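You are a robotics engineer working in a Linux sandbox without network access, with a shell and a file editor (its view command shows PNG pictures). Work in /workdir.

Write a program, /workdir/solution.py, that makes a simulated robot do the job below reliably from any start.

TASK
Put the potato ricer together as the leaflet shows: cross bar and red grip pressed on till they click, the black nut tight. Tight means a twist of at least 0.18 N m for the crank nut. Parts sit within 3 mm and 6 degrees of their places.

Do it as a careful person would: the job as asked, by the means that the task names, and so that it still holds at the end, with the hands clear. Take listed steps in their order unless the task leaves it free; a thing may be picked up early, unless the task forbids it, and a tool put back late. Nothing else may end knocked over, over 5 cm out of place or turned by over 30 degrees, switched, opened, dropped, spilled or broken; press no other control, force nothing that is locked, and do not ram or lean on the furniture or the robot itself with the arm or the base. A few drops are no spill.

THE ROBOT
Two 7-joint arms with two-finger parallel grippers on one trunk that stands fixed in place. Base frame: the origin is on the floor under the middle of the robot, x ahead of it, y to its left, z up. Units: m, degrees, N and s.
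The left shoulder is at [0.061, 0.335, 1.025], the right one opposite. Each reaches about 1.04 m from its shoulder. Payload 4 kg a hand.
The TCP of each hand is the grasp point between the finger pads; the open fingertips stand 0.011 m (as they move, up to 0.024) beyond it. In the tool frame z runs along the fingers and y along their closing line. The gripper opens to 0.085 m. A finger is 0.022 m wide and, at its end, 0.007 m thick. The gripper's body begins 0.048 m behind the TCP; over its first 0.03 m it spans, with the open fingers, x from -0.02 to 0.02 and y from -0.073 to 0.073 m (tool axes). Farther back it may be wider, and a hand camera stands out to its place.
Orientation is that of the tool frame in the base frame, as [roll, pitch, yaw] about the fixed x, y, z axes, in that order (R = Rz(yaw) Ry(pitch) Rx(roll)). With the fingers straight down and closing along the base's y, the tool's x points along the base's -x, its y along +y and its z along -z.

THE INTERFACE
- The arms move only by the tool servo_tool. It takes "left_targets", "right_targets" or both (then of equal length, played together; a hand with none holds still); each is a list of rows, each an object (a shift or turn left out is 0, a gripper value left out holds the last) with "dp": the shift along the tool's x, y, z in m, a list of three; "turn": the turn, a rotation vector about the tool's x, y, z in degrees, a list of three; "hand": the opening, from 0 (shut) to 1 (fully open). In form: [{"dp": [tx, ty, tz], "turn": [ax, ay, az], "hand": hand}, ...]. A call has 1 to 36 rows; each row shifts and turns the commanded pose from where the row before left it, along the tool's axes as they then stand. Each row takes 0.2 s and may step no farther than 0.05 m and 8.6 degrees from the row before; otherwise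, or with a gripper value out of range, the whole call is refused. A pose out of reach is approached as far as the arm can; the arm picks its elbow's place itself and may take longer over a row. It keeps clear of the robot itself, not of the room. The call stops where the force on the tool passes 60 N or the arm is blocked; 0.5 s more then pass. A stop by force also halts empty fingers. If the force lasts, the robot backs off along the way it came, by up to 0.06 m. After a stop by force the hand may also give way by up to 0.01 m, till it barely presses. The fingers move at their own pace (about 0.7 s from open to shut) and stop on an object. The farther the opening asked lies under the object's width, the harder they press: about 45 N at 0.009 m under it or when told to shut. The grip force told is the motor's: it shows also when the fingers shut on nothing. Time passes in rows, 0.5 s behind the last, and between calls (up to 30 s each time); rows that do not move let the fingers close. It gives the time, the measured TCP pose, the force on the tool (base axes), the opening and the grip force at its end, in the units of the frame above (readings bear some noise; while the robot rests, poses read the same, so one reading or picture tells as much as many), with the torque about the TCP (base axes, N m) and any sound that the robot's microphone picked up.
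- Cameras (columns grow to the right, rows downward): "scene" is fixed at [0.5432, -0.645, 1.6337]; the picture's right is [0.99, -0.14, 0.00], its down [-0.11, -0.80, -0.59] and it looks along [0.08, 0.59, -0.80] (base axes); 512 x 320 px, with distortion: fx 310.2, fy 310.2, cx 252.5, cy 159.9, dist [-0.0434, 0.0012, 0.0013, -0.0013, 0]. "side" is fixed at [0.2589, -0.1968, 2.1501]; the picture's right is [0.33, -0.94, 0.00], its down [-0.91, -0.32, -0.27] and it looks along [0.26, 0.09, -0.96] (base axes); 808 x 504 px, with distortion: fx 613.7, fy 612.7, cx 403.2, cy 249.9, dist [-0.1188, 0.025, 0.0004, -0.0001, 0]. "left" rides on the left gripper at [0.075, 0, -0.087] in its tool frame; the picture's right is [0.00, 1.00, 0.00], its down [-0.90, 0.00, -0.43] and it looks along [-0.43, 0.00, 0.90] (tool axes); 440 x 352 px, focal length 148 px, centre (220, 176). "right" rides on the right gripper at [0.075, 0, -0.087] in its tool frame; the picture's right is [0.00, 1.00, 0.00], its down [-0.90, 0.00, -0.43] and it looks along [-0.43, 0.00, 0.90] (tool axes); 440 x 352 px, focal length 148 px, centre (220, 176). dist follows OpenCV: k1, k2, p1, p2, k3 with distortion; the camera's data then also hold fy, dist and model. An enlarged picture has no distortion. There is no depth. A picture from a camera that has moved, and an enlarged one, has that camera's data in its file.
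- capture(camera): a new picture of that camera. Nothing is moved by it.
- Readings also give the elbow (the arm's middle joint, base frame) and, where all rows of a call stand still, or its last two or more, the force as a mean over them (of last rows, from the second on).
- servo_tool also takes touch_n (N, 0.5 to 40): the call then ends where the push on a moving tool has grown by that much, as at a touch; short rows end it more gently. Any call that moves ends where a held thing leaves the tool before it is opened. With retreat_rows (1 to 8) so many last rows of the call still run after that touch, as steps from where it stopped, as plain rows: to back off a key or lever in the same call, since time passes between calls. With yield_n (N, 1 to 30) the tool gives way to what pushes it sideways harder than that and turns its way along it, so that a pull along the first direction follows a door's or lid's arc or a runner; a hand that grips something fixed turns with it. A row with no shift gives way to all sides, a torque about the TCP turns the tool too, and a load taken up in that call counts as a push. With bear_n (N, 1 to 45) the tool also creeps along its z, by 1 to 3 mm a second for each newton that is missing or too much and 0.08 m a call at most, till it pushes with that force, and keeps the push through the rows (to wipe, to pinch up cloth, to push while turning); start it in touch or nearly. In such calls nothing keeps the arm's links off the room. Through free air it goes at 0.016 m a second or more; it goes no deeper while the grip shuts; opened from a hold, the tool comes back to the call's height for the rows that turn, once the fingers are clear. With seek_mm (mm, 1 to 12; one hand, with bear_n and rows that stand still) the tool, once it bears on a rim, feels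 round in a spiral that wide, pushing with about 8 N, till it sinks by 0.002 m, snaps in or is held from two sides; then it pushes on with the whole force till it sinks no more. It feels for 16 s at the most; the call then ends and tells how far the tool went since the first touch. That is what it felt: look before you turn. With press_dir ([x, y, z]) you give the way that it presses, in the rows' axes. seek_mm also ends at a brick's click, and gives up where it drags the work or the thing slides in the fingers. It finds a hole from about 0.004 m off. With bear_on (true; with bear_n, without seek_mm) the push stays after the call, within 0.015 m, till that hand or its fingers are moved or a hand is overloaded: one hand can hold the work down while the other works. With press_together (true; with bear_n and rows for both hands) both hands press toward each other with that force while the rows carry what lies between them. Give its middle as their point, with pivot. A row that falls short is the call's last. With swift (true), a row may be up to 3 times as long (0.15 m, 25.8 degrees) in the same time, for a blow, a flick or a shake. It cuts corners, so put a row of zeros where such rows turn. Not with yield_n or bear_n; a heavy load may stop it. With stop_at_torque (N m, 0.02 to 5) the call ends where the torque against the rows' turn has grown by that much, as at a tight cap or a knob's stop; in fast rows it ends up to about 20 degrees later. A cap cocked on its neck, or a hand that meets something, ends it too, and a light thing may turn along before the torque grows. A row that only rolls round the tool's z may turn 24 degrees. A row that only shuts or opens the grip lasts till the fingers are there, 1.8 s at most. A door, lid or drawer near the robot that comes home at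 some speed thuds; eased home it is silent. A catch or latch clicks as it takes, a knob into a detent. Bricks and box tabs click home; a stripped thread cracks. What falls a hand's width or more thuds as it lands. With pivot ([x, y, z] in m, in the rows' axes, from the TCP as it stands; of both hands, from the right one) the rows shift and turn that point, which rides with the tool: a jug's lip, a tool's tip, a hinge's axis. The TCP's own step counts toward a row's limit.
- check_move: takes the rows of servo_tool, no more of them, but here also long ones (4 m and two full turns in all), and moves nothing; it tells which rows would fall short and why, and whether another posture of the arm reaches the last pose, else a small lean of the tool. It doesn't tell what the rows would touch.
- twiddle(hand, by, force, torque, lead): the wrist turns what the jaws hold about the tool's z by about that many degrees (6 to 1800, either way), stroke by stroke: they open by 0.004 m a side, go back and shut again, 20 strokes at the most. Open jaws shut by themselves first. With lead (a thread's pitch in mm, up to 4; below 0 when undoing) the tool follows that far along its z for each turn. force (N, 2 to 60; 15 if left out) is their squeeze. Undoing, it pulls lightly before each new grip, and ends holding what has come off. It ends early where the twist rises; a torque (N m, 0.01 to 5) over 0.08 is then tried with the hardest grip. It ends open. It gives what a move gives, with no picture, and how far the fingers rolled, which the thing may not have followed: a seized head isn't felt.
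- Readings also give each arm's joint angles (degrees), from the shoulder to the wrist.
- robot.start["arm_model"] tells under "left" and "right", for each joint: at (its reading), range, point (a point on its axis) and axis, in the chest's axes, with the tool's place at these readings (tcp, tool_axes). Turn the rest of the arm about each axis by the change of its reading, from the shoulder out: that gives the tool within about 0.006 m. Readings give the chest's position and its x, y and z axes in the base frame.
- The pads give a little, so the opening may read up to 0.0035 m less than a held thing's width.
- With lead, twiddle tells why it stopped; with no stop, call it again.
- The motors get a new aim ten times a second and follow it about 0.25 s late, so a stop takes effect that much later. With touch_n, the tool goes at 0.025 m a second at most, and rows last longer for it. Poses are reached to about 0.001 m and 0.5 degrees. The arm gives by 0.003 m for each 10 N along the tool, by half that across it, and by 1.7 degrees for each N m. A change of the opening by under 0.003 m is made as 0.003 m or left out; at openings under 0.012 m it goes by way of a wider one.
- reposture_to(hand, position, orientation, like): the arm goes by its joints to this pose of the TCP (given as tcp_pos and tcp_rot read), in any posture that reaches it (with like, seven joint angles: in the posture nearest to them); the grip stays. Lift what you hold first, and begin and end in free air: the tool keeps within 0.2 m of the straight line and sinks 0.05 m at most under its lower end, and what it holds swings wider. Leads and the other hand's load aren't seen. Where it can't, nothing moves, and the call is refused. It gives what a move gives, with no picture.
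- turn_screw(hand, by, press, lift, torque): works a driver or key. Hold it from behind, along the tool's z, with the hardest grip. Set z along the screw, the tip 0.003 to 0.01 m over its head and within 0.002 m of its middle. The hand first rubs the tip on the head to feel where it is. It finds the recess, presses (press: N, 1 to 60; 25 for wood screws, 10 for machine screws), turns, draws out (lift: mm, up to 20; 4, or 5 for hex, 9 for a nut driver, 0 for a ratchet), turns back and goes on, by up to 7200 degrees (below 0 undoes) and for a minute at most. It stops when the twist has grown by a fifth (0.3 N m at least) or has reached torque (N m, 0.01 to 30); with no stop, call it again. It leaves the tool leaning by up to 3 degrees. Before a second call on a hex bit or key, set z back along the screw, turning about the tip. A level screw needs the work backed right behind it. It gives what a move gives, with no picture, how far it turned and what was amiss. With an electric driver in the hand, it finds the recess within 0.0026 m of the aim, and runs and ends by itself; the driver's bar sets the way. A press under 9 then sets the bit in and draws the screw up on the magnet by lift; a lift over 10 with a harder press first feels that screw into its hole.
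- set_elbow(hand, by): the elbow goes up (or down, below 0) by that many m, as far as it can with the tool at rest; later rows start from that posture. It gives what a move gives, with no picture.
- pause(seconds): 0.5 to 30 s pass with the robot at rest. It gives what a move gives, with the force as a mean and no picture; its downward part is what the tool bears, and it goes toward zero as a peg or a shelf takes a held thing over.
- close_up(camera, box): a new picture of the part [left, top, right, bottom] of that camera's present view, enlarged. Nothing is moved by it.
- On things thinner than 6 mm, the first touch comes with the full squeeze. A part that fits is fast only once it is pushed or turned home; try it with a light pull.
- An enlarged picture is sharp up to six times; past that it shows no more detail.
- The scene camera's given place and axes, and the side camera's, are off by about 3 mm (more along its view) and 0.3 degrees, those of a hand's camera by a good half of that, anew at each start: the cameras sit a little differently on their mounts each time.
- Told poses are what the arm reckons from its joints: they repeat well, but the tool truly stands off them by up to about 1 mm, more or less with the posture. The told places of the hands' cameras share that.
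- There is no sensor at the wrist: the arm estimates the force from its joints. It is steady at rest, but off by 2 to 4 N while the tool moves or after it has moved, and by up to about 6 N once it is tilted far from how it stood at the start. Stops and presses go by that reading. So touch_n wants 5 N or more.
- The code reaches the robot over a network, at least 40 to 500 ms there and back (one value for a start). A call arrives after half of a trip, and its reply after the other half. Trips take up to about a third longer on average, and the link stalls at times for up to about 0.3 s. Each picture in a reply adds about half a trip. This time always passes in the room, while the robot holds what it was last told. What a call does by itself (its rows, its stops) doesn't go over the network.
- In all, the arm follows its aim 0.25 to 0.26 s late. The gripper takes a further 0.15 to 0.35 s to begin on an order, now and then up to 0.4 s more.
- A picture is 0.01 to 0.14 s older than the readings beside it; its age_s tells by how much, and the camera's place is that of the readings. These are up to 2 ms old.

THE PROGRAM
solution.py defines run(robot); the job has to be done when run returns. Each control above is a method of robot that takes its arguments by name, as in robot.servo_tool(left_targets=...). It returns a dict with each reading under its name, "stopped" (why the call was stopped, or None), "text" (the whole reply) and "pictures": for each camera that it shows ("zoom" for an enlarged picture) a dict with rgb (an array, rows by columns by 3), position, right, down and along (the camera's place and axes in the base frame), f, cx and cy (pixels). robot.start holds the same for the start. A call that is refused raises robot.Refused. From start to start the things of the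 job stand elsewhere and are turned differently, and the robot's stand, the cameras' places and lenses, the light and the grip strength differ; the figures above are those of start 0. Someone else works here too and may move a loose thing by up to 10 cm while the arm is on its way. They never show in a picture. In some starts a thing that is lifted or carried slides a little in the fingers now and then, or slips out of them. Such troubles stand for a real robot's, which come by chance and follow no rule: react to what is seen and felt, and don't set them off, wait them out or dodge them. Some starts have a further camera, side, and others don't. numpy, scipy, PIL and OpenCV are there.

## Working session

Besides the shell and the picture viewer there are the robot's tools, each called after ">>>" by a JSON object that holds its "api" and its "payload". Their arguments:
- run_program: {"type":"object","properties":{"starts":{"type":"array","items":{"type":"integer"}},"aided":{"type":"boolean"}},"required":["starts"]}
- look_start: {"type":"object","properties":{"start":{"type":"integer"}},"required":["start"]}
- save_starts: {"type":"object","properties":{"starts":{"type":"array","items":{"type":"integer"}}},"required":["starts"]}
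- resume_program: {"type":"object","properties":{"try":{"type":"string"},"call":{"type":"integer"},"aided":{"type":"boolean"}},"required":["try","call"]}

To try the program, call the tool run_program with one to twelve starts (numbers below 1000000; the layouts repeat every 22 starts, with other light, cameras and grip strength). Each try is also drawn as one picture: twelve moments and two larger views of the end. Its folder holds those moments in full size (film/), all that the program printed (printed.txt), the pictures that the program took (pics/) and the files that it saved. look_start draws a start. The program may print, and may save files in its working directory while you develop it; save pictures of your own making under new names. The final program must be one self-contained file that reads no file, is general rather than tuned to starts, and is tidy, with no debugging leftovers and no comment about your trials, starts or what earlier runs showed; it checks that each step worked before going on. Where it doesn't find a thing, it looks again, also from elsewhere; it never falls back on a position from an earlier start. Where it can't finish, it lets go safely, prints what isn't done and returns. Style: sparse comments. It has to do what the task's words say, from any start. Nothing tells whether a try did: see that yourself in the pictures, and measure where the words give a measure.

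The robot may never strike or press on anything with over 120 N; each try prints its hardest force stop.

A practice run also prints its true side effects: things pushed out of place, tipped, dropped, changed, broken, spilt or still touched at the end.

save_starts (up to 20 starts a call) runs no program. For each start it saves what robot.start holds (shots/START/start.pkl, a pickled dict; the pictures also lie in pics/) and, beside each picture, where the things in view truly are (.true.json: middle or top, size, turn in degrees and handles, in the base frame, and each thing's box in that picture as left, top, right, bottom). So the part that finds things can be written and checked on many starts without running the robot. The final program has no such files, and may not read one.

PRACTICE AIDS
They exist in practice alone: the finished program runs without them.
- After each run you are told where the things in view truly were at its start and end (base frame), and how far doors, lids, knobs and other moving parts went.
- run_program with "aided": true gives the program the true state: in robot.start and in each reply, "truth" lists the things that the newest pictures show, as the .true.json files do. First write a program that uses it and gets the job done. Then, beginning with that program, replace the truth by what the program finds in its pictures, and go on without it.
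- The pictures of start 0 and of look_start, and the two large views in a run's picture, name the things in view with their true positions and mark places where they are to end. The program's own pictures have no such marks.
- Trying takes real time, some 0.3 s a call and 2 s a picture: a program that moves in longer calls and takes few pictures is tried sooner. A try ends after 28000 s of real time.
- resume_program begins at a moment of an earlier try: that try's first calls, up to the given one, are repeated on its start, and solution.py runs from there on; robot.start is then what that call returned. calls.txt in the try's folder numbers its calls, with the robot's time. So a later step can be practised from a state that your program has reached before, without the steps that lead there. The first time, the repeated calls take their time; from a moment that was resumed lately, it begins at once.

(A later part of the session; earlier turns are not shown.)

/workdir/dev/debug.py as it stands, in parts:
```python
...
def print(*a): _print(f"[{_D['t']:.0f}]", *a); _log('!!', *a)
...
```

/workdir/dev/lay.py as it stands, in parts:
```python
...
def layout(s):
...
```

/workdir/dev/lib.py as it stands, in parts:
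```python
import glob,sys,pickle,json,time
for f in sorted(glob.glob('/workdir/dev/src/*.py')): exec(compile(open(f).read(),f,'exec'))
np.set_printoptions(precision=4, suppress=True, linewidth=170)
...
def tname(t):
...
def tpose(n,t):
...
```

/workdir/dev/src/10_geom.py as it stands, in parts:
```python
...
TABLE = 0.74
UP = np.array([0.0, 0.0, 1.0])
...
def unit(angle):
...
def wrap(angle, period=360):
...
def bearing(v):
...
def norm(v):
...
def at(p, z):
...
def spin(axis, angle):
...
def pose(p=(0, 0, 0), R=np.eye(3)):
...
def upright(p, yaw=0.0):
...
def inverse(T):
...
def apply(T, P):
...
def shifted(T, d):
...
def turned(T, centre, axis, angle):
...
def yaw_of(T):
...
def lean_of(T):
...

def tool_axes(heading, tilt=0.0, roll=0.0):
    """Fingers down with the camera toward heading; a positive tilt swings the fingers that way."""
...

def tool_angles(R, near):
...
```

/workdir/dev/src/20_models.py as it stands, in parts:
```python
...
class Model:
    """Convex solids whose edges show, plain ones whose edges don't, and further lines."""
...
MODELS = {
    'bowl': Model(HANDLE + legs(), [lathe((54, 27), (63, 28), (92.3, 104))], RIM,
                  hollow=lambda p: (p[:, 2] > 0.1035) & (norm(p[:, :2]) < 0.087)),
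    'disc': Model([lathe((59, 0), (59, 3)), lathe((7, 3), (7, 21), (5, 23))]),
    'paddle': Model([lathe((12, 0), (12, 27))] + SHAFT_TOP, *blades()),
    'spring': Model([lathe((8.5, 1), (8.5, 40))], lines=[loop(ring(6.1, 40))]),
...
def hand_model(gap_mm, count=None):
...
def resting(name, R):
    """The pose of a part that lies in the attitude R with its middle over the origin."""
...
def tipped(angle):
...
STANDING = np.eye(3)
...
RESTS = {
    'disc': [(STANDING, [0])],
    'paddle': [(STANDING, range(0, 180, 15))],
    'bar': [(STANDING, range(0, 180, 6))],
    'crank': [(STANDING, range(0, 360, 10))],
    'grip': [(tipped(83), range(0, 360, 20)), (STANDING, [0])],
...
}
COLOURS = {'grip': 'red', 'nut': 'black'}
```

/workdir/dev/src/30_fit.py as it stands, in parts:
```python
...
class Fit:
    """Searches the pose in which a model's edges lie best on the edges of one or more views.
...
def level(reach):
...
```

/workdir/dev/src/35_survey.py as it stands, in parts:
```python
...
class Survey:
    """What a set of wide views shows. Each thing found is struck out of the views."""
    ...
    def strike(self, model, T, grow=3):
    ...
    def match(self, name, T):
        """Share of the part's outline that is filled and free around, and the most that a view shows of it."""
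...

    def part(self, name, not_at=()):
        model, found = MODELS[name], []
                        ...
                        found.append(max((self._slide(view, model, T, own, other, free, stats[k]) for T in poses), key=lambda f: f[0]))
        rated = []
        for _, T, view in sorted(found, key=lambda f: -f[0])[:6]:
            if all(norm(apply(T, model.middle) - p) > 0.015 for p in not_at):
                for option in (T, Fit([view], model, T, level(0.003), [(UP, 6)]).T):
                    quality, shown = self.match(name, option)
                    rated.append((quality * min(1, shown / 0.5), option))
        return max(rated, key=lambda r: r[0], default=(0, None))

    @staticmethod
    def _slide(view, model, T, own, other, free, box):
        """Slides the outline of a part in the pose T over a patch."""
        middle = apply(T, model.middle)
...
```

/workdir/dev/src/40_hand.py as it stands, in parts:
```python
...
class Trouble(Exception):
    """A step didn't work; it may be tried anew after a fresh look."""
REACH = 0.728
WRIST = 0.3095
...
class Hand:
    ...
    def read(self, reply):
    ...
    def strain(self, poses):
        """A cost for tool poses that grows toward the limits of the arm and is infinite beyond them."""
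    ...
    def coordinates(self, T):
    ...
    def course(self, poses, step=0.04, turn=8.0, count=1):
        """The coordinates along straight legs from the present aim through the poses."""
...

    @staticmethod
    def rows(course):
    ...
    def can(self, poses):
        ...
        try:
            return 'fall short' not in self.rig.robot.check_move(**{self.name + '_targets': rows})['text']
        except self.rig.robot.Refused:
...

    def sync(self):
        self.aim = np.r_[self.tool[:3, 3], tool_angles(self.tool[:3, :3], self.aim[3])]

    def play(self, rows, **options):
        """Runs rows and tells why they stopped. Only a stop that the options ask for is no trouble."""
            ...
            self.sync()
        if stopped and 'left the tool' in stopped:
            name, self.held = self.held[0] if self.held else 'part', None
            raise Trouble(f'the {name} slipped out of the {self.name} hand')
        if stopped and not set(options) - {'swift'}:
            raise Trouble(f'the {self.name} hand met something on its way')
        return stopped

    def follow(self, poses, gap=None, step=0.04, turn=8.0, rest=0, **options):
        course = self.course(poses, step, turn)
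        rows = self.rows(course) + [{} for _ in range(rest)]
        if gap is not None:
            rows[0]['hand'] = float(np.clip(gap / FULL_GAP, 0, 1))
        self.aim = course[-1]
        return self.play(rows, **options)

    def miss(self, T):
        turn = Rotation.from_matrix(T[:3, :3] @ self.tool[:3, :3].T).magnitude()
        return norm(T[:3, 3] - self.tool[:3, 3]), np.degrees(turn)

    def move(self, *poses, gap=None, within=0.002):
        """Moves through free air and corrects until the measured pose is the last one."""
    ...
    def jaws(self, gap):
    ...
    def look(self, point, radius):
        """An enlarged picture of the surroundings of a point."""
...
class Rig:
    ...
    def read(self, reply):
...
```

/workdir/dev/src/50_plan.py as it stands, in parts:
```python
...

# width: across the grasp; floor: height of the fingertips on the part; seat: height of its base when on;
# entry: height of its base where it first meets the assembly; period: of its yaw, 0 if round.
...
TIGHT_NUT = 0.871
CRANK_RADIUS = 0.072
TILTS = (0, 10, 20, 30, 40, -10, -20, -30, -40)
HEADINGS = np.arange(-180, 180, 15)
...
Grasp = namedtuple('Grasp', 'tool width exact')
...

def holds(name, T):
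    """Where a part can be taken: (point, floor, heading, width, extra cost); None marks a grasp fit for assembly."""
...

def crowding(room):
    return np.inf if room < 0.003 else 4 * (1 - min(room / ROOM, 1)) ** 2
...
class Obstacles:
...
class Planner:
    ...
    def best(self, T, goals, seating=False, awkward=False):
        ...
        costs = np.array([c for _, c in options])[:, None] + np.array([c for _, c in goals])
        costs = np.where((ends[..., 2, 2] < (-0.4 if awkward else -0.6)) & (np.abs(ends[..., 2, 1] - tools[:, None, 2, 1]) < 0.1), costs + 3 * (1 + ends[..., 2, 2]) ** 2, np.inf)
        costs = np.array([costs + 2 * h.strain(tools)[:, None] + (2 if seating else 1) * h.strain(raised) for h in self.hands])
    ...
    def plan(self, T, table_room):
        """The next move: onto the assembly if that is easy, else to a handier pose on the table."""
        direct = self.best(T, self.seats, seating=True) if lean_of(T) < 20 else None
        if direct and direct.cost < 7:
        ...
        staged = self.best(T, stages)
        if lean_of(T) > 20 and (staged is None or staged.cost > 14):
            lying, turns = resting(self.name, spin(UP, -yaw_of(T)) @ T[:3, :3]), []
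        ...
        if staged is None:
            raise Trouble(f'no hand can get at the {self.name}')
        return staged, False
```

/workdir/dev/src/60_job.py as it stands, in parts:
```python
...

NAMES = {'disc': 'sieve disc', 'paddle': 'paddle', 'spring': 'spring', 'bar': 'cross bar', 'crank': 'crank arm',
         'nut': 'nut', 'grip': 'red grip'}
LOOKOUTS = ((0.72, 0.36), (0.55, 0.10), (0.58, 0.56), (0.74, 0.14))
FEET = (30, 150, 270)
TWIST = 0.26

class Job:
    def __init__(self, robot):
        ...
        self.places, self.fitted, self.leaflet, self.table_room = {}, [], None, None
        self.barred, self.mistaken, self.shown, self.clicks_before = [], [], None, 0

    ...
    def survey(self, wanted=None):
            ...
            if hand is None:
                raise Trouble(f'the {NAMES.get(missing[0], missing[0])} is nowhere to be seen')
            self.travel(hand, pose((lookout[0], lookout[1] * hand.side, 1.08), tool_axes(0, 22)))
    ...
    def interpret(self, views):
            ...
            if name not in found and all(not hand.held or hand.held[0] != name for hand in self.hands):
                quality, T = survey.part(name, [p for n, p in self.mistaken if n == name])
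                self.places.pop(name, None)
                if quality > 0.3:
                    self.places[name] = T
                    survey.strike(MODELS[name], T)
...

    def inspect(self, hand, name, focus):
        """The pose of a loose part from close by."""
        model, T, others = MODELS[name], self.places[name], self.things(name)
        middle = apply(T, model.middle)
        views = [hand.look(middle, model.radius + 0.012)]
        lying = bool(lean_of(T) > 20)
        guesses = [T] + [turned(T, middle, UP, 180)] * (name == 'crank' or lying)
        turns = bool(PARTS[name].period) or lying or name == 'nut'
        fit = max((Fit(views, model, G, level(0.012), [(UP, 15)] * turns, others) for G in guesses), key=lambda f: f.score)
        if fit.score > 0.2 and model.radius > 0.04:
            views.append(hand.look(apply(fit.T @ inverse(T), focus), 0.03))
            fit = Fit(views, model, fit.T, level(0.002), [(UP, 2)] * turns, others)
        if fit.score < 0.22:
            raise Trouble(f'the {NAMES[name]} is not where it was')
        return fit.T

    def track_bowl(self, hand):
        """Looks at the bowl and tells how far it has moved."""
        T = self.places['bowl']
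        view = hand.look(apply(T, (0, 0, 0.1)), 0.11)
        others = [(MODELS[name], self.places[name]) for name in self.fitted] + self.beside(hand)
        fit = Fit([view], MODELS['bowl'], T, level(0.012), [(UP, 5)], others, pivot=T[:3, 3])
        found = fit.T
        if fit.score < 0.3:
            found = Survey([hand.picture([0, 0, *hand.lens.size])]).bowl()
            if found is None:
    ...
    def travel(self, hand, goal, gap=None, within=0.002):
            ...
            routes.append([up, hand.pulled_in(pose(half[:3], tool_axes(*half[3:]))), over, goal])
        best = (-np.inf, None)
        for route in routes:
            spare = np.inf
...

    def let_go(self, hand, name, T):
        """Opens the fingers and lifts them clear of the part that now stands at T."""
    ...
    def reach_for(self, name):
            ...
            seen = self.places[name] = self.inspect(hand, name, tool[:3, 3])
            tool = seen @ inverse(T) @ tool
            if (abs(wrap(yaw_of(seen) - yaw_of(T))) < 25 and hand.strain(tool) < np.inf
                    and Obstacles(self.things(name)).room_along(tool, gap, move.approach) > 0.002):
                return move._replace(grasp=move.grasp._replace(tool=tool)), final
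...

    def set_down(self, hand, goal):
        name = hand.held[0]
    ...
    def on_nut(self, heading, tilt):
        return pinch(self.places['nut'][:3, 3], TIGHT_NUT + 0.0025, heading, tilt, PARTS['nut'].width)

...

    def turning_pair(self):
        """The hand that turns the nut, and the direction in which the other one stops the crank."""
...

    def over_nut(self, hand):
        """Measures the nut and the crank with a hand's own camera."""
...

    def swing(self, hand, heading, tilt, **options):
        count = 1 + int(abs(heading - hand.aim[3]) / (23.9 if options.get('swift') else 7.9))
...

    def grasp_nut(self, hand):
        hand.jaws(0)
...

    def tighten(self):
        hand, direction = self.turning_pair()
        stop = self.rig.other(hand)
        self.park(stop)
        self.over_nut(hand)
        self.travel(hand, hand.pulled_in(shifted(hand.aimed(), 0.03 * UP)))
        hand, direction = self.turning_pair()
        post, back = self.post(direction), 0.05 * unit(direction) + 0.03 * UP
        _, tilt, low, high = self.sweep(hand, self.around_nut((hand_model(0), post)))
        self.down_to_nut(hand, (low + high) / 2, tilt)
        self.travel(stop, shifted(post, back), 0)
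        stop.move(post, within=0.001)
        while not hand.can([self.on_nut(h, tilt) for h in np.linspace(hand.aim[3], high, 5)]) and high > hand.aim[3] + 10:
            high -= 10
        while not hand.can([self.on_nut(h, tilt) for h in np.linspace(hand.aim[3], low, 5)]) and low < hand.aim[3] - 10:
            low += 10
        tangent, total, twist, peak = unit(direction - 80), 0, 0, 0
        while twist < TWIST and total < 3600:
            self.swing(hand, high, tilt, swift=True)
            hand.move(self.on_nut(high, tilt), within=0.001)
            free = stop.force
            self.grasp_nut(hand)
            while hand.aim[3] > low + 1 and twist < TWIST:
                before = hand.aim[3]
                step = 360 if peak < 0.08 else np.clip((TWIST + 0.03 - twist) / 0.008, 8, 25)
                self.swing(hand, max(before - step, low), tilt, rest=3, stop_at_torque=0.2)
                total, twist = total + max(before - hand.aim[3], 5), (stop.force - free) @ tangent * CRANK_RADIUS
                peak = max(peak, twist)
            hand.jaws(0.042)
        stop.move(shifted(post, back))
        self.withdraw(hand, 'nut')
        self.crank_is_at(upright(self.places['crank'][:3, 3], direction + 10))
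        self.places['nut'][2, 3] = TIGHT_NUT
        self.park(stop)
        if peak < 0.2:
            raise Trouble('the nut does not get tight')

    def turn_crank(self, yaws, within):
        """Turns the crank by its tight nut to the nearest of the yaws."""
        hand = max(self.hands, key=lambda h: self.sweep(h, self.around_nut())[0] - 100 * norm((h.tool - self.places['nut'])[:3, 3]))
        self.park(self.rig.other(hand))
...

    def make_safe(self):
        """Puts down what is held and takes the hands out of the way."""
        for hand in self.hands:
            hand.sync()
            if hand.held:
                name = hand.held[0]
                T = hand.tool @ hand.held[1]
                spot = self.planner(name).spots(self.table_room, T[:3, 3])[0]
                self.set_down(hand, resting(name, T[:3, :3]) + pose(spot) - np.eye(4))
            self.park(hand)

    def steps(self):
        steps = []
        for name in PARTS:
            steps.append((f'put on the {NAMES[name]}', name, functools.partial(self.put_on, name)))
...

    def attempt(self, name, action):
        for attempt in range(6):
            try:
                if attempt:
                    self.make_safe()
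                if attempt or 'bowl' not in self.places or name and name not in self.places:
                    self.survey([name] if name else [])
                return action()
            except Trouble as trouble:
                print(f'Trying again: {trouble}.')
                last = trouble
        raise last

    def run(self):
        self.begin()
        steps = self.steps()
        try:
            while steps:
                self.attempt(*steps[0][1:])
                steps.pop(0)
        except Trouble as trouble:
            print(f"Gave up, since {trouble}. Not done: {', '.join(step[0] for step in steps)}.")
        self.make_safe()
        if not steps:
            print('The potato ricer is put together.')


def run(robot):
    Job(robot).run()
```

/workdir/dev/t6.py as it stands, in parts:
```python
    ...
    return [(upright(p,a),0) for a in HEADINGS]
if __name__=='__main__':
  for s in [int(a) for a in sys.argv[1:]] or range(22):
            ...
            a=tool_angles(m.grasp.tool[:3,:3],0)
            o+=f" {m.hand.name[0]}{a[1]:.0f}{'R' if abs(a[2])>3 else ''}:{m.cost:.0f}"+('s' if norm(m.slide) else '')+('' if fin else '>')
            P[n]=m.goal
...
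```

```bash
cd /workdir; cp -r dev/src dev/src_v1; python - <<'E'
import numpy as np
u=lambda a:np.array([np.cos(np.radians(a)),np.sin(np.radians(a)),0])
A=53*u(120)+[0,0,18.5];B=53*u(180)+[0,0,2];C=3*u(155)+[0,0,108.5]
n=np.cross(B-A,C-A);n/=np.linalg.norm(n);n*=np.sign(n@A);print(n,np.degrees(np.arctan2(n[1],n[0])),90+np.degrees(np.arcsin(n[2])))
def sub(p,a,b,n=1):
    s=open(p).read(); assert s.count(a)>=1,(p,a[:60]); open(p,'w').write(s.replace(a,b) if n==0 else s.replace(a,b,n))
def cut(p,a,b,new):
    s=open(p).read(); i=s.index(a); k=s.index(b,i) if b else len(s); open(p,'w').write(s[:i]+new+s[k:])
g,m,f,sv,h,pl,j=['dev/src/'+x+'.py' for x in '10_geom 20_models 30_fit 35_survey 40_hand 50_plan 60_job'.split()]
sub(g,'''def tool_axes(''','''def lies(T):
    return bool(lean_of(T) > 20)


def apart(A, B):
    """The distance and the angle between two poses."""
    return norm(A[:3, 3] - B[:3, 3]), np.degrees(Rotation.from_matrix(A[:3, :3] @ B[:3, :3].T).magnitude())


def tool_axes(''')
cut(m,"    'paddle': [(STANDING","COLOURS","""    'paddle': [(STANDING, range(0, 180, 15)), (tipped(114) @ spin(UP, 38), range(0, 360, 12))],
    'bar': [(STANDING, range(0, 180, 6))],
    'crank': [(STANDING, range(0, 360, 10))],
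    'grip': [(tipped(83), range(0, 360, 20)), (STANDING, [0])],
    'nut': [(STANDING, [0]), (tipped(89), range(0, 180, 20))],
    'spring': [(STANDING, [0]), (tipped(89), range(0, 180, 15))],
}
""")
cut(h,"    def sync(self):","    def play(","""    def sync(self):
        self.aim = self.coordinates(self.tool)

""")
cut(h,"        if stopped and 'left the tool' in stopped:","    def follow(","""        if stopped and 'left the tool' in stopped:
            name, self.held = self.held[0] if self.held else 'nut', None
            for _ in range(3):
                self.rig.servo({self.name + '_targets': [{'hand': 0.6}, {}, {}]})
                if self.gap > 0.045:
                    break
            self.sync()
            raise Trouble(f'the {NAMES[name]} slipped out of the {self.name} hand')
        if stopped and not set(options) - {'swift'}:
            raise Trouble(f'the {self.name} hand met something on its way')
        return stopped

""")
cut(h,"    def miss(self, T):","    def move(","""    def miss(self, T):
        return apart(T, self.tool)

""")
sub(m,"COLOURS = {","""NAMES = {'bowl': 'bowl', 'disc': 'sieve disc', 'paddle': 'paddle', 'spring': 'spring', 'bar': 'cross bar',
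         'crank': 'crank arm', 'nut': 'nut', 'grip': 'red grip'}
COLOURS = {""")
cut(j,"NAMES = {","LOOKOUTS","")
sub(j,"NAMES.get(missing[0], missing[0])","NAMES[missing[0]]")
# survey: doubts
cut(sv,"        rated = []\n","    @staticmethod","""        rated = []
        for _, T, view in sorted(found, key=lambda f: -f[0])[:6]:
            trust = 0.7 ** sum(norm(apply(T, model.middle) - p) < 0.015 for p in doubted)
            for option in (T, Fit([view], model, T, level(0.003), [(UP, 6)]).T):
                quality, shown = self.match(name, option)
                quality *= min(1, shown / 0.5)
                if quality > 0.3:
                    rated.append((quality * trust, option))
        return max(rated, key=lambda r: r[0], default=(0, None))[1]

""")
sub(sv,"def part(self, name, not_at=()):","def part(self, name, doubted=()):")
sub(j,"""                quality, T = survey.part(name, [p for n, p in self.mistaken if n == name])
                self.places.pop(name, None)
                if quality > 0.3:
""","""                T = survey.part(name, [p for n, p in self.doubted if n == name])
                self.places.pop(name, None)
                if T is not None:
""")
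sub(j,"self.barred, self.mistaken, self.shown, self.clicks_before = [], [], None, 0","self.barred, self.doubted, self.shown = [], [], None\n        self.clicks_before, self.wound = 0, 0")
cut(j,"    def inspect(","    def track_bowl(",'''    def inspect(self, hand, name, focus):
        """The pose of a loose part from close by, however it lies."""
        model, T, others = MODELS[name], self.places[name], self.things(name)
        middle = apply(T, model.middle)
        view = hand.look(middle, model.radius + 0.025)
        survey = Survey([view])
        for thing in others:
            survey.strike(*thing)
        guesses = [G for G in (T, survey.part(name)) if G is not None]
        guesses += [turned(G, apply(G, model.middle), UP, 180) for G in guesses if name == 'crank' or lies(G)]

        def fit_from(views, G, reach, turn):
            return Fit(views, model, G, level(reach), [(UP, turn)] * bool(PARTS[name].period or name == 'nut' or lies(G)), others)

        fits = [fit_from([view], G, 0.008, 15) for G in guesses]
        rates = [fit.score + 0.5 * survey.match(name, fit.T)[0] for fit in fits]
        best = int(np.argmax(np.array(rates) - 0.03 * (np.arange(len(rates)) > 0)))
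        fit = fits[best]
        if rates[best] < 0.5 or fit.score < 0.2:
            self.doubted.append((name, middle))
            raise Trouble(f'the {NAMES[name]} is not where it was')
        focus = apply(fit.T @ inverse(T), focus) if best == 0 and model.radius > 0.04 else apply(fit.T, model.middle)
        return fit_from([view, hand.look(focus, 0.03)], fit.T, 0.002, 3).T

''')
cut(j,"        best = (-np.inf, None)\n        for route in routes:","    def let_go(",'''        best = (np.inf, None)
        for k, route in enumerate(routes):
            cost = 0.05 * k
            for point in hand.course(route, 0.015, 8)[1:]:
                T = pose(point[:3], tool_axes(*point[3:]))
                room = self.room(hand, obstacles, T, gap or 0)
                wish = min(0.02, *(spare - 0.002 + 0.15 * norm((T - end)[:2, 3]) for spare, end in zip(ends, (here, goal))))
                blocked = room < min(wish, 0.003) - 0.001 or norm(T[:3, 3] - WRIST * T[:3, 2] - hand.shoulder) > REACH + 0.008
                cost += np.inf if blocked else (max(wish - room, 0) / 0.008) ** 2
                if cost >= best[0]:
                    break
            else:
                best = (cost, route)
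        if best[1] is None:
            raise Trouble(f'the {hand.name} hand has no free way')
        hand.move(*best[1], gap=gap, within=within)

''')
sub(j,"""            tool = seen @ inverse(T) @ tool
            if (abs(wrap(yaw_of(seen) - yaw_of(T))) < 25 and hand.strain(tool) < np.inf
""","""            tool = seen @ inverse(T) @ tool
            if (apart(seen, T)[1] < 20 and hand.strain(tool) < np.inf
""")
# planner
cut(pl,"def holds(name, T):","def crowding(",'''def holds(name, T, awkward):
    """Where a part can be taken: (point, floor, heading, width, extra cost); None marks a grasp fit for assembly."""
    part, base, yaw = PARTS[name], T[:3, 3], yaw_of(T)
    if lies(T):
        along, corners, found = bearing(T[:3, 2]), apply(T, MODELS[name].corners), []
        for shift, twist in itertools.product(*[(0, -0.006, 0.006), (0, -8, 8)] if awkward else [(0,), (0,)]):
            point = apply(T, (0, 0, part.waist + shift))
            floor = max(point[2] - (0.005 if name == 'nut' else 0.012), TABLE + 0.002)
            found += [(point, floor, along + twist + a, part.width, abs(twist) / 8 + abs(shift) * 100) for a in (0, 180)]
        for a in range(15, 166, 5 if awkward else 15) if name == 'grip' else ():
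            across = corners @ unit(along + a + 90)
            point = (corners[across.argmin()] + corners[across.argmax()]) / 2
            found += [(point, TABLE + 0.002, along + a + b, np.ptp(across), 2) for b in (0, 180)]
        return found
    floor, headings = base[2] + part.floor, range(0, 360, 5) if awkward else HEADINGS
    found = [(base, floor, heading, part.width, None) for heading in ((yaw, yaw + 180) if name in ('bar', 'crank') else headings)]
    if name == 'crank':
        found += [(apply(T, (CRANK_RADIUS, 0, 0)), base[2] + 0.009, heading, 0.008, 1.5) for heading in headings]
    if name == 'bar':
        found += [(apply(T, (x, 0, 0)), floor, yaw + a, part.width, abs(x) / 0.04)
                  for x in (-0.075, -0.05, -0.025, 0.025, 0.05, 0.075) for a in (0, 180)]
        found += [(base, base[2] + 0.016, heading, part.width, 1.5) for heading in headings]
    return found


def grasps(name, T, awkward=False):
    """Grasps with a cost for each. The awkward ones lean sideways too; they only serve to fetch a part."""
    tilts = range(-45, 71, 5) if awkward else TILTS + (45, 52, 60) * lies(T)
    rolls = (0, -8, 8, -15, 15) if awkward else (0,)
    return [(Grasp(pinch(point, floor, heading, tilt, width, roll), width, extra is None and not roll),
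             (tilt / 30) ** 2 + 0.3 * (tilt < 0) + (extra or 0) + 0.3 * abs(roll))
            for point, floor, heading, width, extra in holds(name, T, awkward) for tilt in tilts for roll in rolls]


''')
cut(pl,"# width: across","TIGHT_NUT","""# width: across the grasp; floor: height of the fingertips on the part; waist: where it is taken if it lies;
# seat: height of its base when on; entry: where that first meets the assembly; period: of its yaw, 0 if round.
Part = namedtuple('Part', 'width floor waist seat entry period')
PARTS = {
    'disc': Part(0.014, 0.0050, None, 0.770, 0.780, 0),
    'paddle': Part(0.010, 0.0460, 0.072, 0.773, 0.793, 180),
    'spring': Part(0.017, 0.0210, 0.025, 0.801, 0.882, 0),
    'bar': Part(0.022, 0.0040, None, 0.834, 0.871, 180),
    'crank': Part(0.022, 0.0022, None, 0.859, 0.882, 360),
    'nut': Part(0.029, 0.0030, 0.010, 0.877, 0.882, 0),
    'grip': Part(0.028, 0.0160, 0.025, 0.865, 0.887, 0),
}
""")
sub(pl,"direct = self.best(T, self.seats, seating=True) if lean_of(T) < 20 else None","direct = None if lies(T) else self.best(T, self.seats, seating=True)")
sub(pl,"if lean_of(T) > 20 and (staged","if lies(T) and (staged")
sub(pl,"costs = np.where((ends[..., 2, 2] < (-0.4 if awkward else -0.6))","costs = np.where((ends[..., 2, 2] < (-0.3 if awkward else -0.45))")
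sub(pl,"f'no hand can get at the {self.name}'","f'no hand can get at the {NAMES[self.name]}'")
# tightening
cut(j,"    def turning_pair(self):","    def over_nut(",'''    def turning_pair(self, hands):
        """The hand that turns the nut, and the direction in which the other one stops the crank."""
        options, around = [], Obstacles(self.things('crank'))
        for hand in hands:
            other = self.rig.other(hand)
            for offset in (-15, 0, 15, 30, 45, 60):
                direction = bearing(other.shoulder - self.places['nut'][:3, 3]) - offset * other.side
                tool = self.post(direction)
                if abs(wrap(direction - yaw_of(self.places['crank']))) > 25 and other.strain(tool) < 3 and around.room(tool, 0) > 0.008:
                    merit = self.sweep(hand, self.around_nut((hand_model(0), tool)))[0]
                    options.append((merit - 0.3 * abs(offset - 25), hand, direction))
        merit, hand, direction = max(options, key=lambda o: o[0], default=(-np.inf, None, None))
        if merit < -20:
            raise Trouble('the hands cannot both get at the crank')
        return hand, direction

''')
cut(j,"    def swing(self","    def grasp_nut(",'''    def swing(self, hand, heading, tilt, pace=8.0):
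        """Turns the hand about the nut by at most pace degrees a row."""
        count = 1 + int(abs(heading - hand.aim[3]) / pace)
        poses = [self.on_nut(h, tilt) for h in np.linspace(hand.aim[3], heading, count + 1)[1:]]
        hand.follow(poses, turn=pace + 0.5, **({'swift': True} if pace > 8 else {}))

''')
cut(j,"    def tighten(self):","    def turn_crank(",'''    def tighten(self):
        """One hand turns the nut while the other stops the crank; the push on that hand measures the twist."""
        hand, _ = self.turning_pair(self.hands)
        stop = self.rig.other(hand)
        self.park(stop)
        self.over_nut(hand)
        _, direction = self.turning_pair([hand])
        post, back = self.post(direction), 0.05 * unit(direction) + 0.03 * UP
        _, tilt, low, high = self.sweep(hand, self.around_nut((hand_model(0), post)))
        self.down_to_nut(hand, (low + high) / 2, tilt)
        self.travel(stop, shifted(post, back), 0)
        stop.move(post, within=0.001)
        while not hand.can([self.on_nut(h, tilt) for h in np.linspace(hand.aim[3], high, 5)]) and high > hand.aim[3] + 10:
            high -= 10
        while not hand.can([self.on_nut(h, tilt) for h in np.linspace(hand.aim[3], low, 5)]) and low < hand.aim[3] - 10:
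            low += 10
        self.wound -= (yaw_of(self.places['crank']) - direction - 10) % 360
        self.crank_is_at(upright(self.places['crank'][:3, 3], direction + 10))
        limit, twist = max(self.wound, RUN_DOWN) + 900, 0
        while twist < TWIST and self.wound < limit:
            twist = self.stroke(hand, stop, tilt, low, high, unit(direction - 80))
        self.after_tight(hand, stop, tilt, low, high, unit(direction - 80))
        stop.move(shifted(post, back))
        self.withdraw(hand, 'nut')
        self.places['nut'][2, 3] = TIGHT_NUT
        self.park(stop)
        if twist < 0.2:
            raise Trouble('the nut does not get tight')

    def after_tight(self, *a):
        pass

    def stroke(self, hand, stop, tilt, low, high, tangent):
        """Turns the nut from one end of the sweep to the other, or until it is tight, and gives the twist."""
        self.swing(hand, high, tilt, 23)
        hand.move(self.on_nut(high, tilt), within=0.001)
        free, twist = stop.force, 0
        self.grasp_nut(hand)
        while hand.aim[3] > low + 1 and twist < TWIST:
            step = min(max(RUN_DOWN - self.wound, 30 if twist < 0.12 else 15), hand.aim[3] - low)
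            self.swing(hand, hand.aim[3] - step, tilt, 8 if step <= 30 else 16 if tilt else 23)
            self.wound, twist = self.wound + step, (stop.force - free) @ tangent * CRANK_RADIUS
        hand.jaws(0.042)
        return twist

''')
sub(j,"TWIST = 0.26","TWIST = 0.30\nRUN_DOWN = 2000")
cut(j,"    def make_safe(self):","    def steps(",'''    def make_safe(self):
        """Puts down what is held and takes the hands out of the way."""
        for hand in sorted(self.hands, key=lambda hand: hand.tool[2, 2]):
            hand.sync()
            if hand.held:
                name, T = hand.held[0], hand.tool @ hand.held[1]
                R = min((spin(UP, a) @ R for R, _ in RESTS[name] for a in range(0, 360, 5)), key=lambda R: np.abs(R - T[:3, :3]).sum())
                goals = [shifted(resting(name, R), spot) for spot in self.planner(name).spots(self.table_room, T[:3, 3])]
                self.set_down(hand, min(goals, key=lambda G: hand.strain(G @ inverse(hand.held[1]))))
            elif hand.gap < 0.035 and hand.miss(hand.home)[0] > 0.01:
                hand.jaws(hand.gap + 0.013)
            self.park(hand)

''')
cut(j,"    def attempt(self","def run(robot)",'''    def attempt(self, name, action):
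        self.barred, trouble = [], None
        for attempt in range(10):
            try:
                if trouble:
                    print(f'Trying again: {trouble}.')
                    self.make_safe()
                if trouble or name:
                    self.survey([name] if name else [])
                return action()
            except Trouble as error:
                trouble = error
        raise trouble

    def run(self):
        steps = self.steps()
        try:
            self.begin()
            while steps:
                self.attempt(*steps[0][1:])
                steps.pop(0)
            print('The potato ricer is put together.')
        except Trouble as trouble:
            print(f"Gave up, since {trouble}. Not done: {', '.join(step[0] for step in steps)}.")
        try:
            self.make_safe()
        except Trouble as trouble:
            print(f'The hands are not back at rest: {trouble}.')


''')
E
cat > dev/kin.py <<'E'
"""kinematics-only run of the whole job: python kin.py [-v] [-m seed] layouts..."""
import lib; from lib import *
import copy,builtins
args=sys.argv[1:]; V='-v' in args; args=[a for a in args if a!='-v']
seed=None; LIE=[]
if '-m' in args: i=args.index('-m'); seed=int(args[i+1]); del args[i:i+2]
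if '-l' in args: i=args.index('-l'); LIE=args[i+1].split(','); del args[i:i+2]
W={}
class FR:
    class Refused(Exception): pass
    def __init__(s,st): s.start=st
class FFit:
    def __init__(s,views,model,T,*a,**k): s.T,s.score,s.seen=T,.6,1
lib.Fit=FFit
def servo(rig,a):
    job=W['job']
    for h in rig.hands:
        for r in a.get(h.name+'_targets',[]):
            W['t']+=.2*max(1,norm(np.array(r.get('dp',[0,0,0])))/.005 if 'touch_n' in a else 1)
            T=h.tool@pose(r.get('dp',(0,0,0)),Rotation.from_rotvec(r.get('turn',(0,0,0)),degrees=True).as_matrix())
            assert norm(np.array(r.get('dp',[0,0,0])))<=(.15 if a.get('swift') else .05) and norm(np.array(r.get('turn',[0,0,0])))<=(25.8 if a.get('swift') else 8.6),r
            if 'touch_n' in a:
                stop=W.get('floor')
                if h.held and W['floor'] is not None and (T@h.held[1])[2,3]<W['floor']-1e-4 and T[2,3]<h.tool[2,3]-1e-4:
                    h.tool=shifted(T,(T-h.tool)[:3,3]/(T-h.tool)[2,3]*(W['floor']-(T@h.held[1])[2,3])); return 'touch'
            h.tool=T; L=norm(T[:3,3]-WRIST*T[:3,2]-h.shoulder); W['L']=max(W['L'],L)
            if 'hand' in r: h.gap=r['hand']*.085 or W.get('width',0); W['t']+=1
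            if W['free']:
                W['room']=min(W['room'],(job.room(h,W['free'][h.name],T),W['step']))
    W['t']+=.8
    if 'bear_n' in a and a['bear_n']>20: rig.clicks+=1
Rig.servo=servo
Hand.can=lambda s,p:all(norm(T[:3,3]-WRIST*T[:3,2]-s.shoulder)<.733 for T in p)
Hand.calibrate=lambda s:True
Hand.picture=lambda s,b:None
def interpret(s,views):
    for n,T in W['P'].items():
        if n not in s.places: s.places[n]=T
    s.leaflet,s.table_room=W['leaf'],lambda p:np.minimum(p[:,0]-.46,.62-np.abs(p[:,1])); return list(s.places)
Job.interpret=interpret
Job.inspect=lambda s,h,n,f:s.places[n]
Job.crank_from=lambda s,v:s.places['crank']
Job.held_pose=lambda s,h,G:(G,0)
def wrapm(cls,name,pre,post=None):
    f=getattr(cls,name)
    def g(s,*a,**k):
        pre(s,*a,**k)
        try: r=f(s,*a,**k)
        finally:
            if post: post(s)
        return r
    setattr(cls,name,g)
def _take(s,n,m):
    W['width']=m.grasp.width; W['floor']=None; a=tool_angles(m.grasp.tool[:3,:3],0)
    W['o']+=f" {m.hand.name[0]}{a[1]:.0f}{'R' if abs(a[2])>3 else ''}:{m.cost:.0f}"+('s' if norm(m.slide) else '')
    if V: print(n,m.grasp.tool[:3,3],a.round(),m.goal[:3,3],tool_angles((m.goal@inverse(s.places[n])@m.grasp.tool)[:3,:3],0).round())
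wrapm(Job,'take',_take,lambda s:W.update(width=0))
wrapm(Job,'insert',lambda s,h,g:W.update(floor=g[2,3]))
wrapm(Job,'set_down',lambda s,h,g:W.update(floor=g[2,3]))
wrapm(Job,'grasp_nut',lambda s,h:W.update(width=.029),lambda s:W.update(width=0))
wrapm(Job,'travel',lambda s,h,*a,**k:W.update(free={h.name:s.obstacles(h)}),lambda s:W.update(free=None))
def _att(s,name,action): W['step']=name or getattr(action,'__name__','press'); W['o']+=f" |{W['step'][:2]}" if name else ''
wrapm(Job,'attempt',_att)
def _stroke(s,hand,stop,tilt,low,high,t):
    if not s.__dict__.get('said'): W['o']+=f" [{hand.name[0]}{tilt} {high-low:.0f}]"; s.said=1
    s.swing(hand,high,tilt,23); s.swing(hand,low,tilt,16); return .4
Job.stroke=_stroke
lib.print=lambda *a:W.update(o=W['o']+('' if 'together' in a[0] else ' !!'+a[0][-45:]))
def setup(s):
    L=tname(layout(s%22)); P={n:tpose(n,t) for n,t in L.items()}
    P['grip']=upright(at(L['grip']['centre'],0),L['grip']['yaw'])@resting('grip',tipped(83))
    leaf=(Model(plain=[[(x, y, z) for x, z in ((-3, 0), (178, 272), (250, 0)) for y in (-200,200)]]),upright((max(.89,*[apply(T,MODELS[n].corners)[:,0].max()+.03 for n,T in P.items() if abs(T[1,3])<.22]),0,TABLE),0))
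    rng=np.random.default_rng([seed or 0,s])
    for n in PARTS:
        if seed is None and n not in LIE: continue
        O=Obstacles([(MODELS[m],T) for m,T in P.items() if m!=n]+[leaf])
        for _ in range(40):
            c=apply(P[n],MODELS[n].middle); d=unit(rng.uniform(0,360))*rng.uniform(0,.1 if seed else .03)
            T=shifted(turned(P[n],c,UP,rng.uniform(-20,20)),d)
            if n in LIE: T=upright(at(c+d,0),rng.uniform(0,360))@resting(n,RESTS[n][1][0])
            if O.part_room(n,T)>.015 and apply(T,MODELS[n].corners)[:,0].min()>.47 and norm((c+d-P['bowl'][:3,3])[:2])>.1 and min(norm((c+d)[:2]-[.06,y]) for y in(.335,-.335))<.84: P[n]=T; break
    return P,leaf
if __name__=='__main__':
  for s in [int(a) for a in args] or range(22):
    P,leaf=setup(s); t0=time.time()
    job=Job(FR(pickle.load(open(f'/workdir/shots/{s%22}/start.pkl','rb'))))
    W.update(job=job,P=P,leaf=leaf,o=f'{s:2d}',t=0,L=0,room=(1,''),free=None,floor=None,width=0)
    job.run()
    builtins.print(W['o'][:330],f"|| room {W['room'][0]*1000:.0f} {W['room'][1]} L{W['L']:.3f} t{W['t']:.0f} cpu{time.time()-t0:.0f}",flush=True)
E
cd dev; (python kin.py 0 1 2 3 4 5 6 7 8 9 10 > /tmp/a.txt 2>&1 &  python kin.py 11 12 13 14 15 16 17 18 19 20 21 > /tmp/b.txt 2>&1; wait); cat /tmp/a.txt /tmp/b.txt
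```

```text
[-0.84943778  0.34774495  0.39689912] 157.73666695921847 113.38446992404977
 0 |di r10:1 |pa r10:0 |sp r10:0 |ba l10:8s r10:1 |cr l20:2 |nu r10:0 [r0 200] |gr l40:17 l-20:7 l10:0 || room 11 press L0.730 t349 cpu7
 1 |di l10:0 |pa r10:1 |sp r20:0 |ba l-0:1 |cr l10:0 |nu r20:0 [l0 210] |gr l40:8 l20:0 || room 11 press L0.710 t299 cpu4
 2 |di r-0:0 |pa r10:0 |sp r10:0 |ba l40:6 |cr l20:3 |nu r-0:0 [r7 260] |gr l-0:14 l-20:7 l10:0 || room 11 press L0.723 t319 cpu5
 3 |di r10:1 |pa r10:0 |sp r10:0 |ba l20:2 |cr l10:1 |nu r10:0 [l0 200] |gr l20:14 l40:7 l10:0 || room 11 press L0.732 t309 cpu5
 4 |di r10:1 |pa r10:0 |sp r10:0 |ba r20:1 |cr l10:0 |nu r10:0 [l0 200] |gr r65:26 l-20:7 l-0:0 || room 3 grip L0.731 t329 cpu10
 5 |di r-0:0 |pa r10:0 |sp r10:0 |ba l20:1 |cr l20:1 |nu r40:4 [r7 240] |gr l-30:8 r-0:0 || room 11 press L0.722 t301 cpu3
 6 |di r10:0 |pa r10:0 |sp r20:0 |ba l-0:8s l10:1 |cr l10:0 |nu l10:0 [l0 210] |gr l30:16 r-20:7 l-0:0 || room 6 grip L0.725 t350 cpu7
 7 |di r-0:0 |pa r10:0 |sp r10:0 |ba l-0:1 |cr l10:1 |nu r30:1 [l0 210] |gr l-0:12 l-20:7 l-0:0 || room 11 press L0.690 t320 cpu5
 8 |di r10:0 |pa r10:0 |sp r20:0 |ba l30:1 |cr l30:2 |nu r20:0 [r7 140] |gr l30:14 l-20:7 r10:0 || room 11 press L0.736 t327 cpu4
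 9 |di l10:1 |pa r20:0 |sp l10:0 |ba l10:1 |cr l10:0 |nu r20:0 [l0 210] |gr l40:7 l-0:0 || room 11 press L0.699 t299 cpu3
10 |di l10:1 |pa r20:1 |sp r20:0 |ba l10:1 |cr l10:0 |nu r20:0 [l0 210] |gr l30:16 r-20:7 l-0:0 || room 11 press L0.714 t328 cpu5
11 |di r20:1 |pa r20:1 |sp r20:0 |ba l20:1 |cr l20:1 |nu r20:0 [l21 140] |gr l10:13 l-20:8 r20:0 || room 11 press L0.726 t303 cpu5
12 |di r10:1 |pa r10:0 |sp r20:1 |ba l10:2 |cr l10:1 |nu r10:0 [l0 210] |gr l10:12 l-20:7 l-0:0 || room 11 press L0.724 t314 cpu5
13 |di l20:1 |pa r20:1 |sp l10:0 |ba l10:2 |cr l10:1 |nu l10:0 [l0 200] |gr l20:13 l-20:7 l-0:0 || room 11 press L0.722 t320 cpu4
14 |di l10:1 |pa r20:1 |sp r20:0 |ba l10:2 |cr l20:0 |nu r20:0 [l0 200] |gr l40:8 l20:0 || room 11 press L0.713 t297 cpu3
15 |di r10:0 |pa r10:0 |sp r10:0 |ba l40:2 |cr l10:0 |nu r10:0 [r0 210] |gr l-20:8 l10:0 || room 11 press L0.733 t293 cpu3
16 |di r-0:0 |pa r10:0 |sp r-0:0 |ba l10:9s l20:1 |cr l10:1 |nu l45:9 !!Trying again: the left hand has no free way. r10:0 [r0 210] |gr l-20:9 l10:0 || room 0 nut L0.726 t350 cpu8
17 |di r20:1 |pa r20:1 |sp r20:0 |ba l20:3s |cr l10:1 |nu l10:0 [l0 200] |gr l-20:7 l20:0 || room 11 press L0.711 t298 cpu4
18 |di l10:1 |pa r20:1 |sp r20:0 |ba r40:6 !!Trying again: the right hand has no free way. !!Trying again: the right hand has no free way. !!Trying again: the right hand has no free way. !!Trying again: the right hand has no free way. !!Trying again: the right hand has no free way. !!Trying again: the right hand has no free way. || room 14 disc L0.719 t111 cpu2
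19 |di l10:0 |pa r20:1 |sp r20:0 |ba l30:3 |cr l10:0 |nu r20:0 [l14 160] |gr l40:8 r20:0 || room 11 press L0.729 t299 cpu3
20 |di r10:0 |pa r10:0 |sp r10:0 |ba l20:8 l20:1 |cr l10:0 |nu r10:0 [r0 210] |gr l10:12 l-20:7 l-0:0 || room 11 press L0.732 t330 cpu5
21 |di r-0:0 |pa r10:0 |sp r-0:0 |ba l30:4 |cr r10:1 |nu r10:0 [r0 210] |gr l40:8 r-0:0 || room 11 press L0.698 t309 cpu3
```

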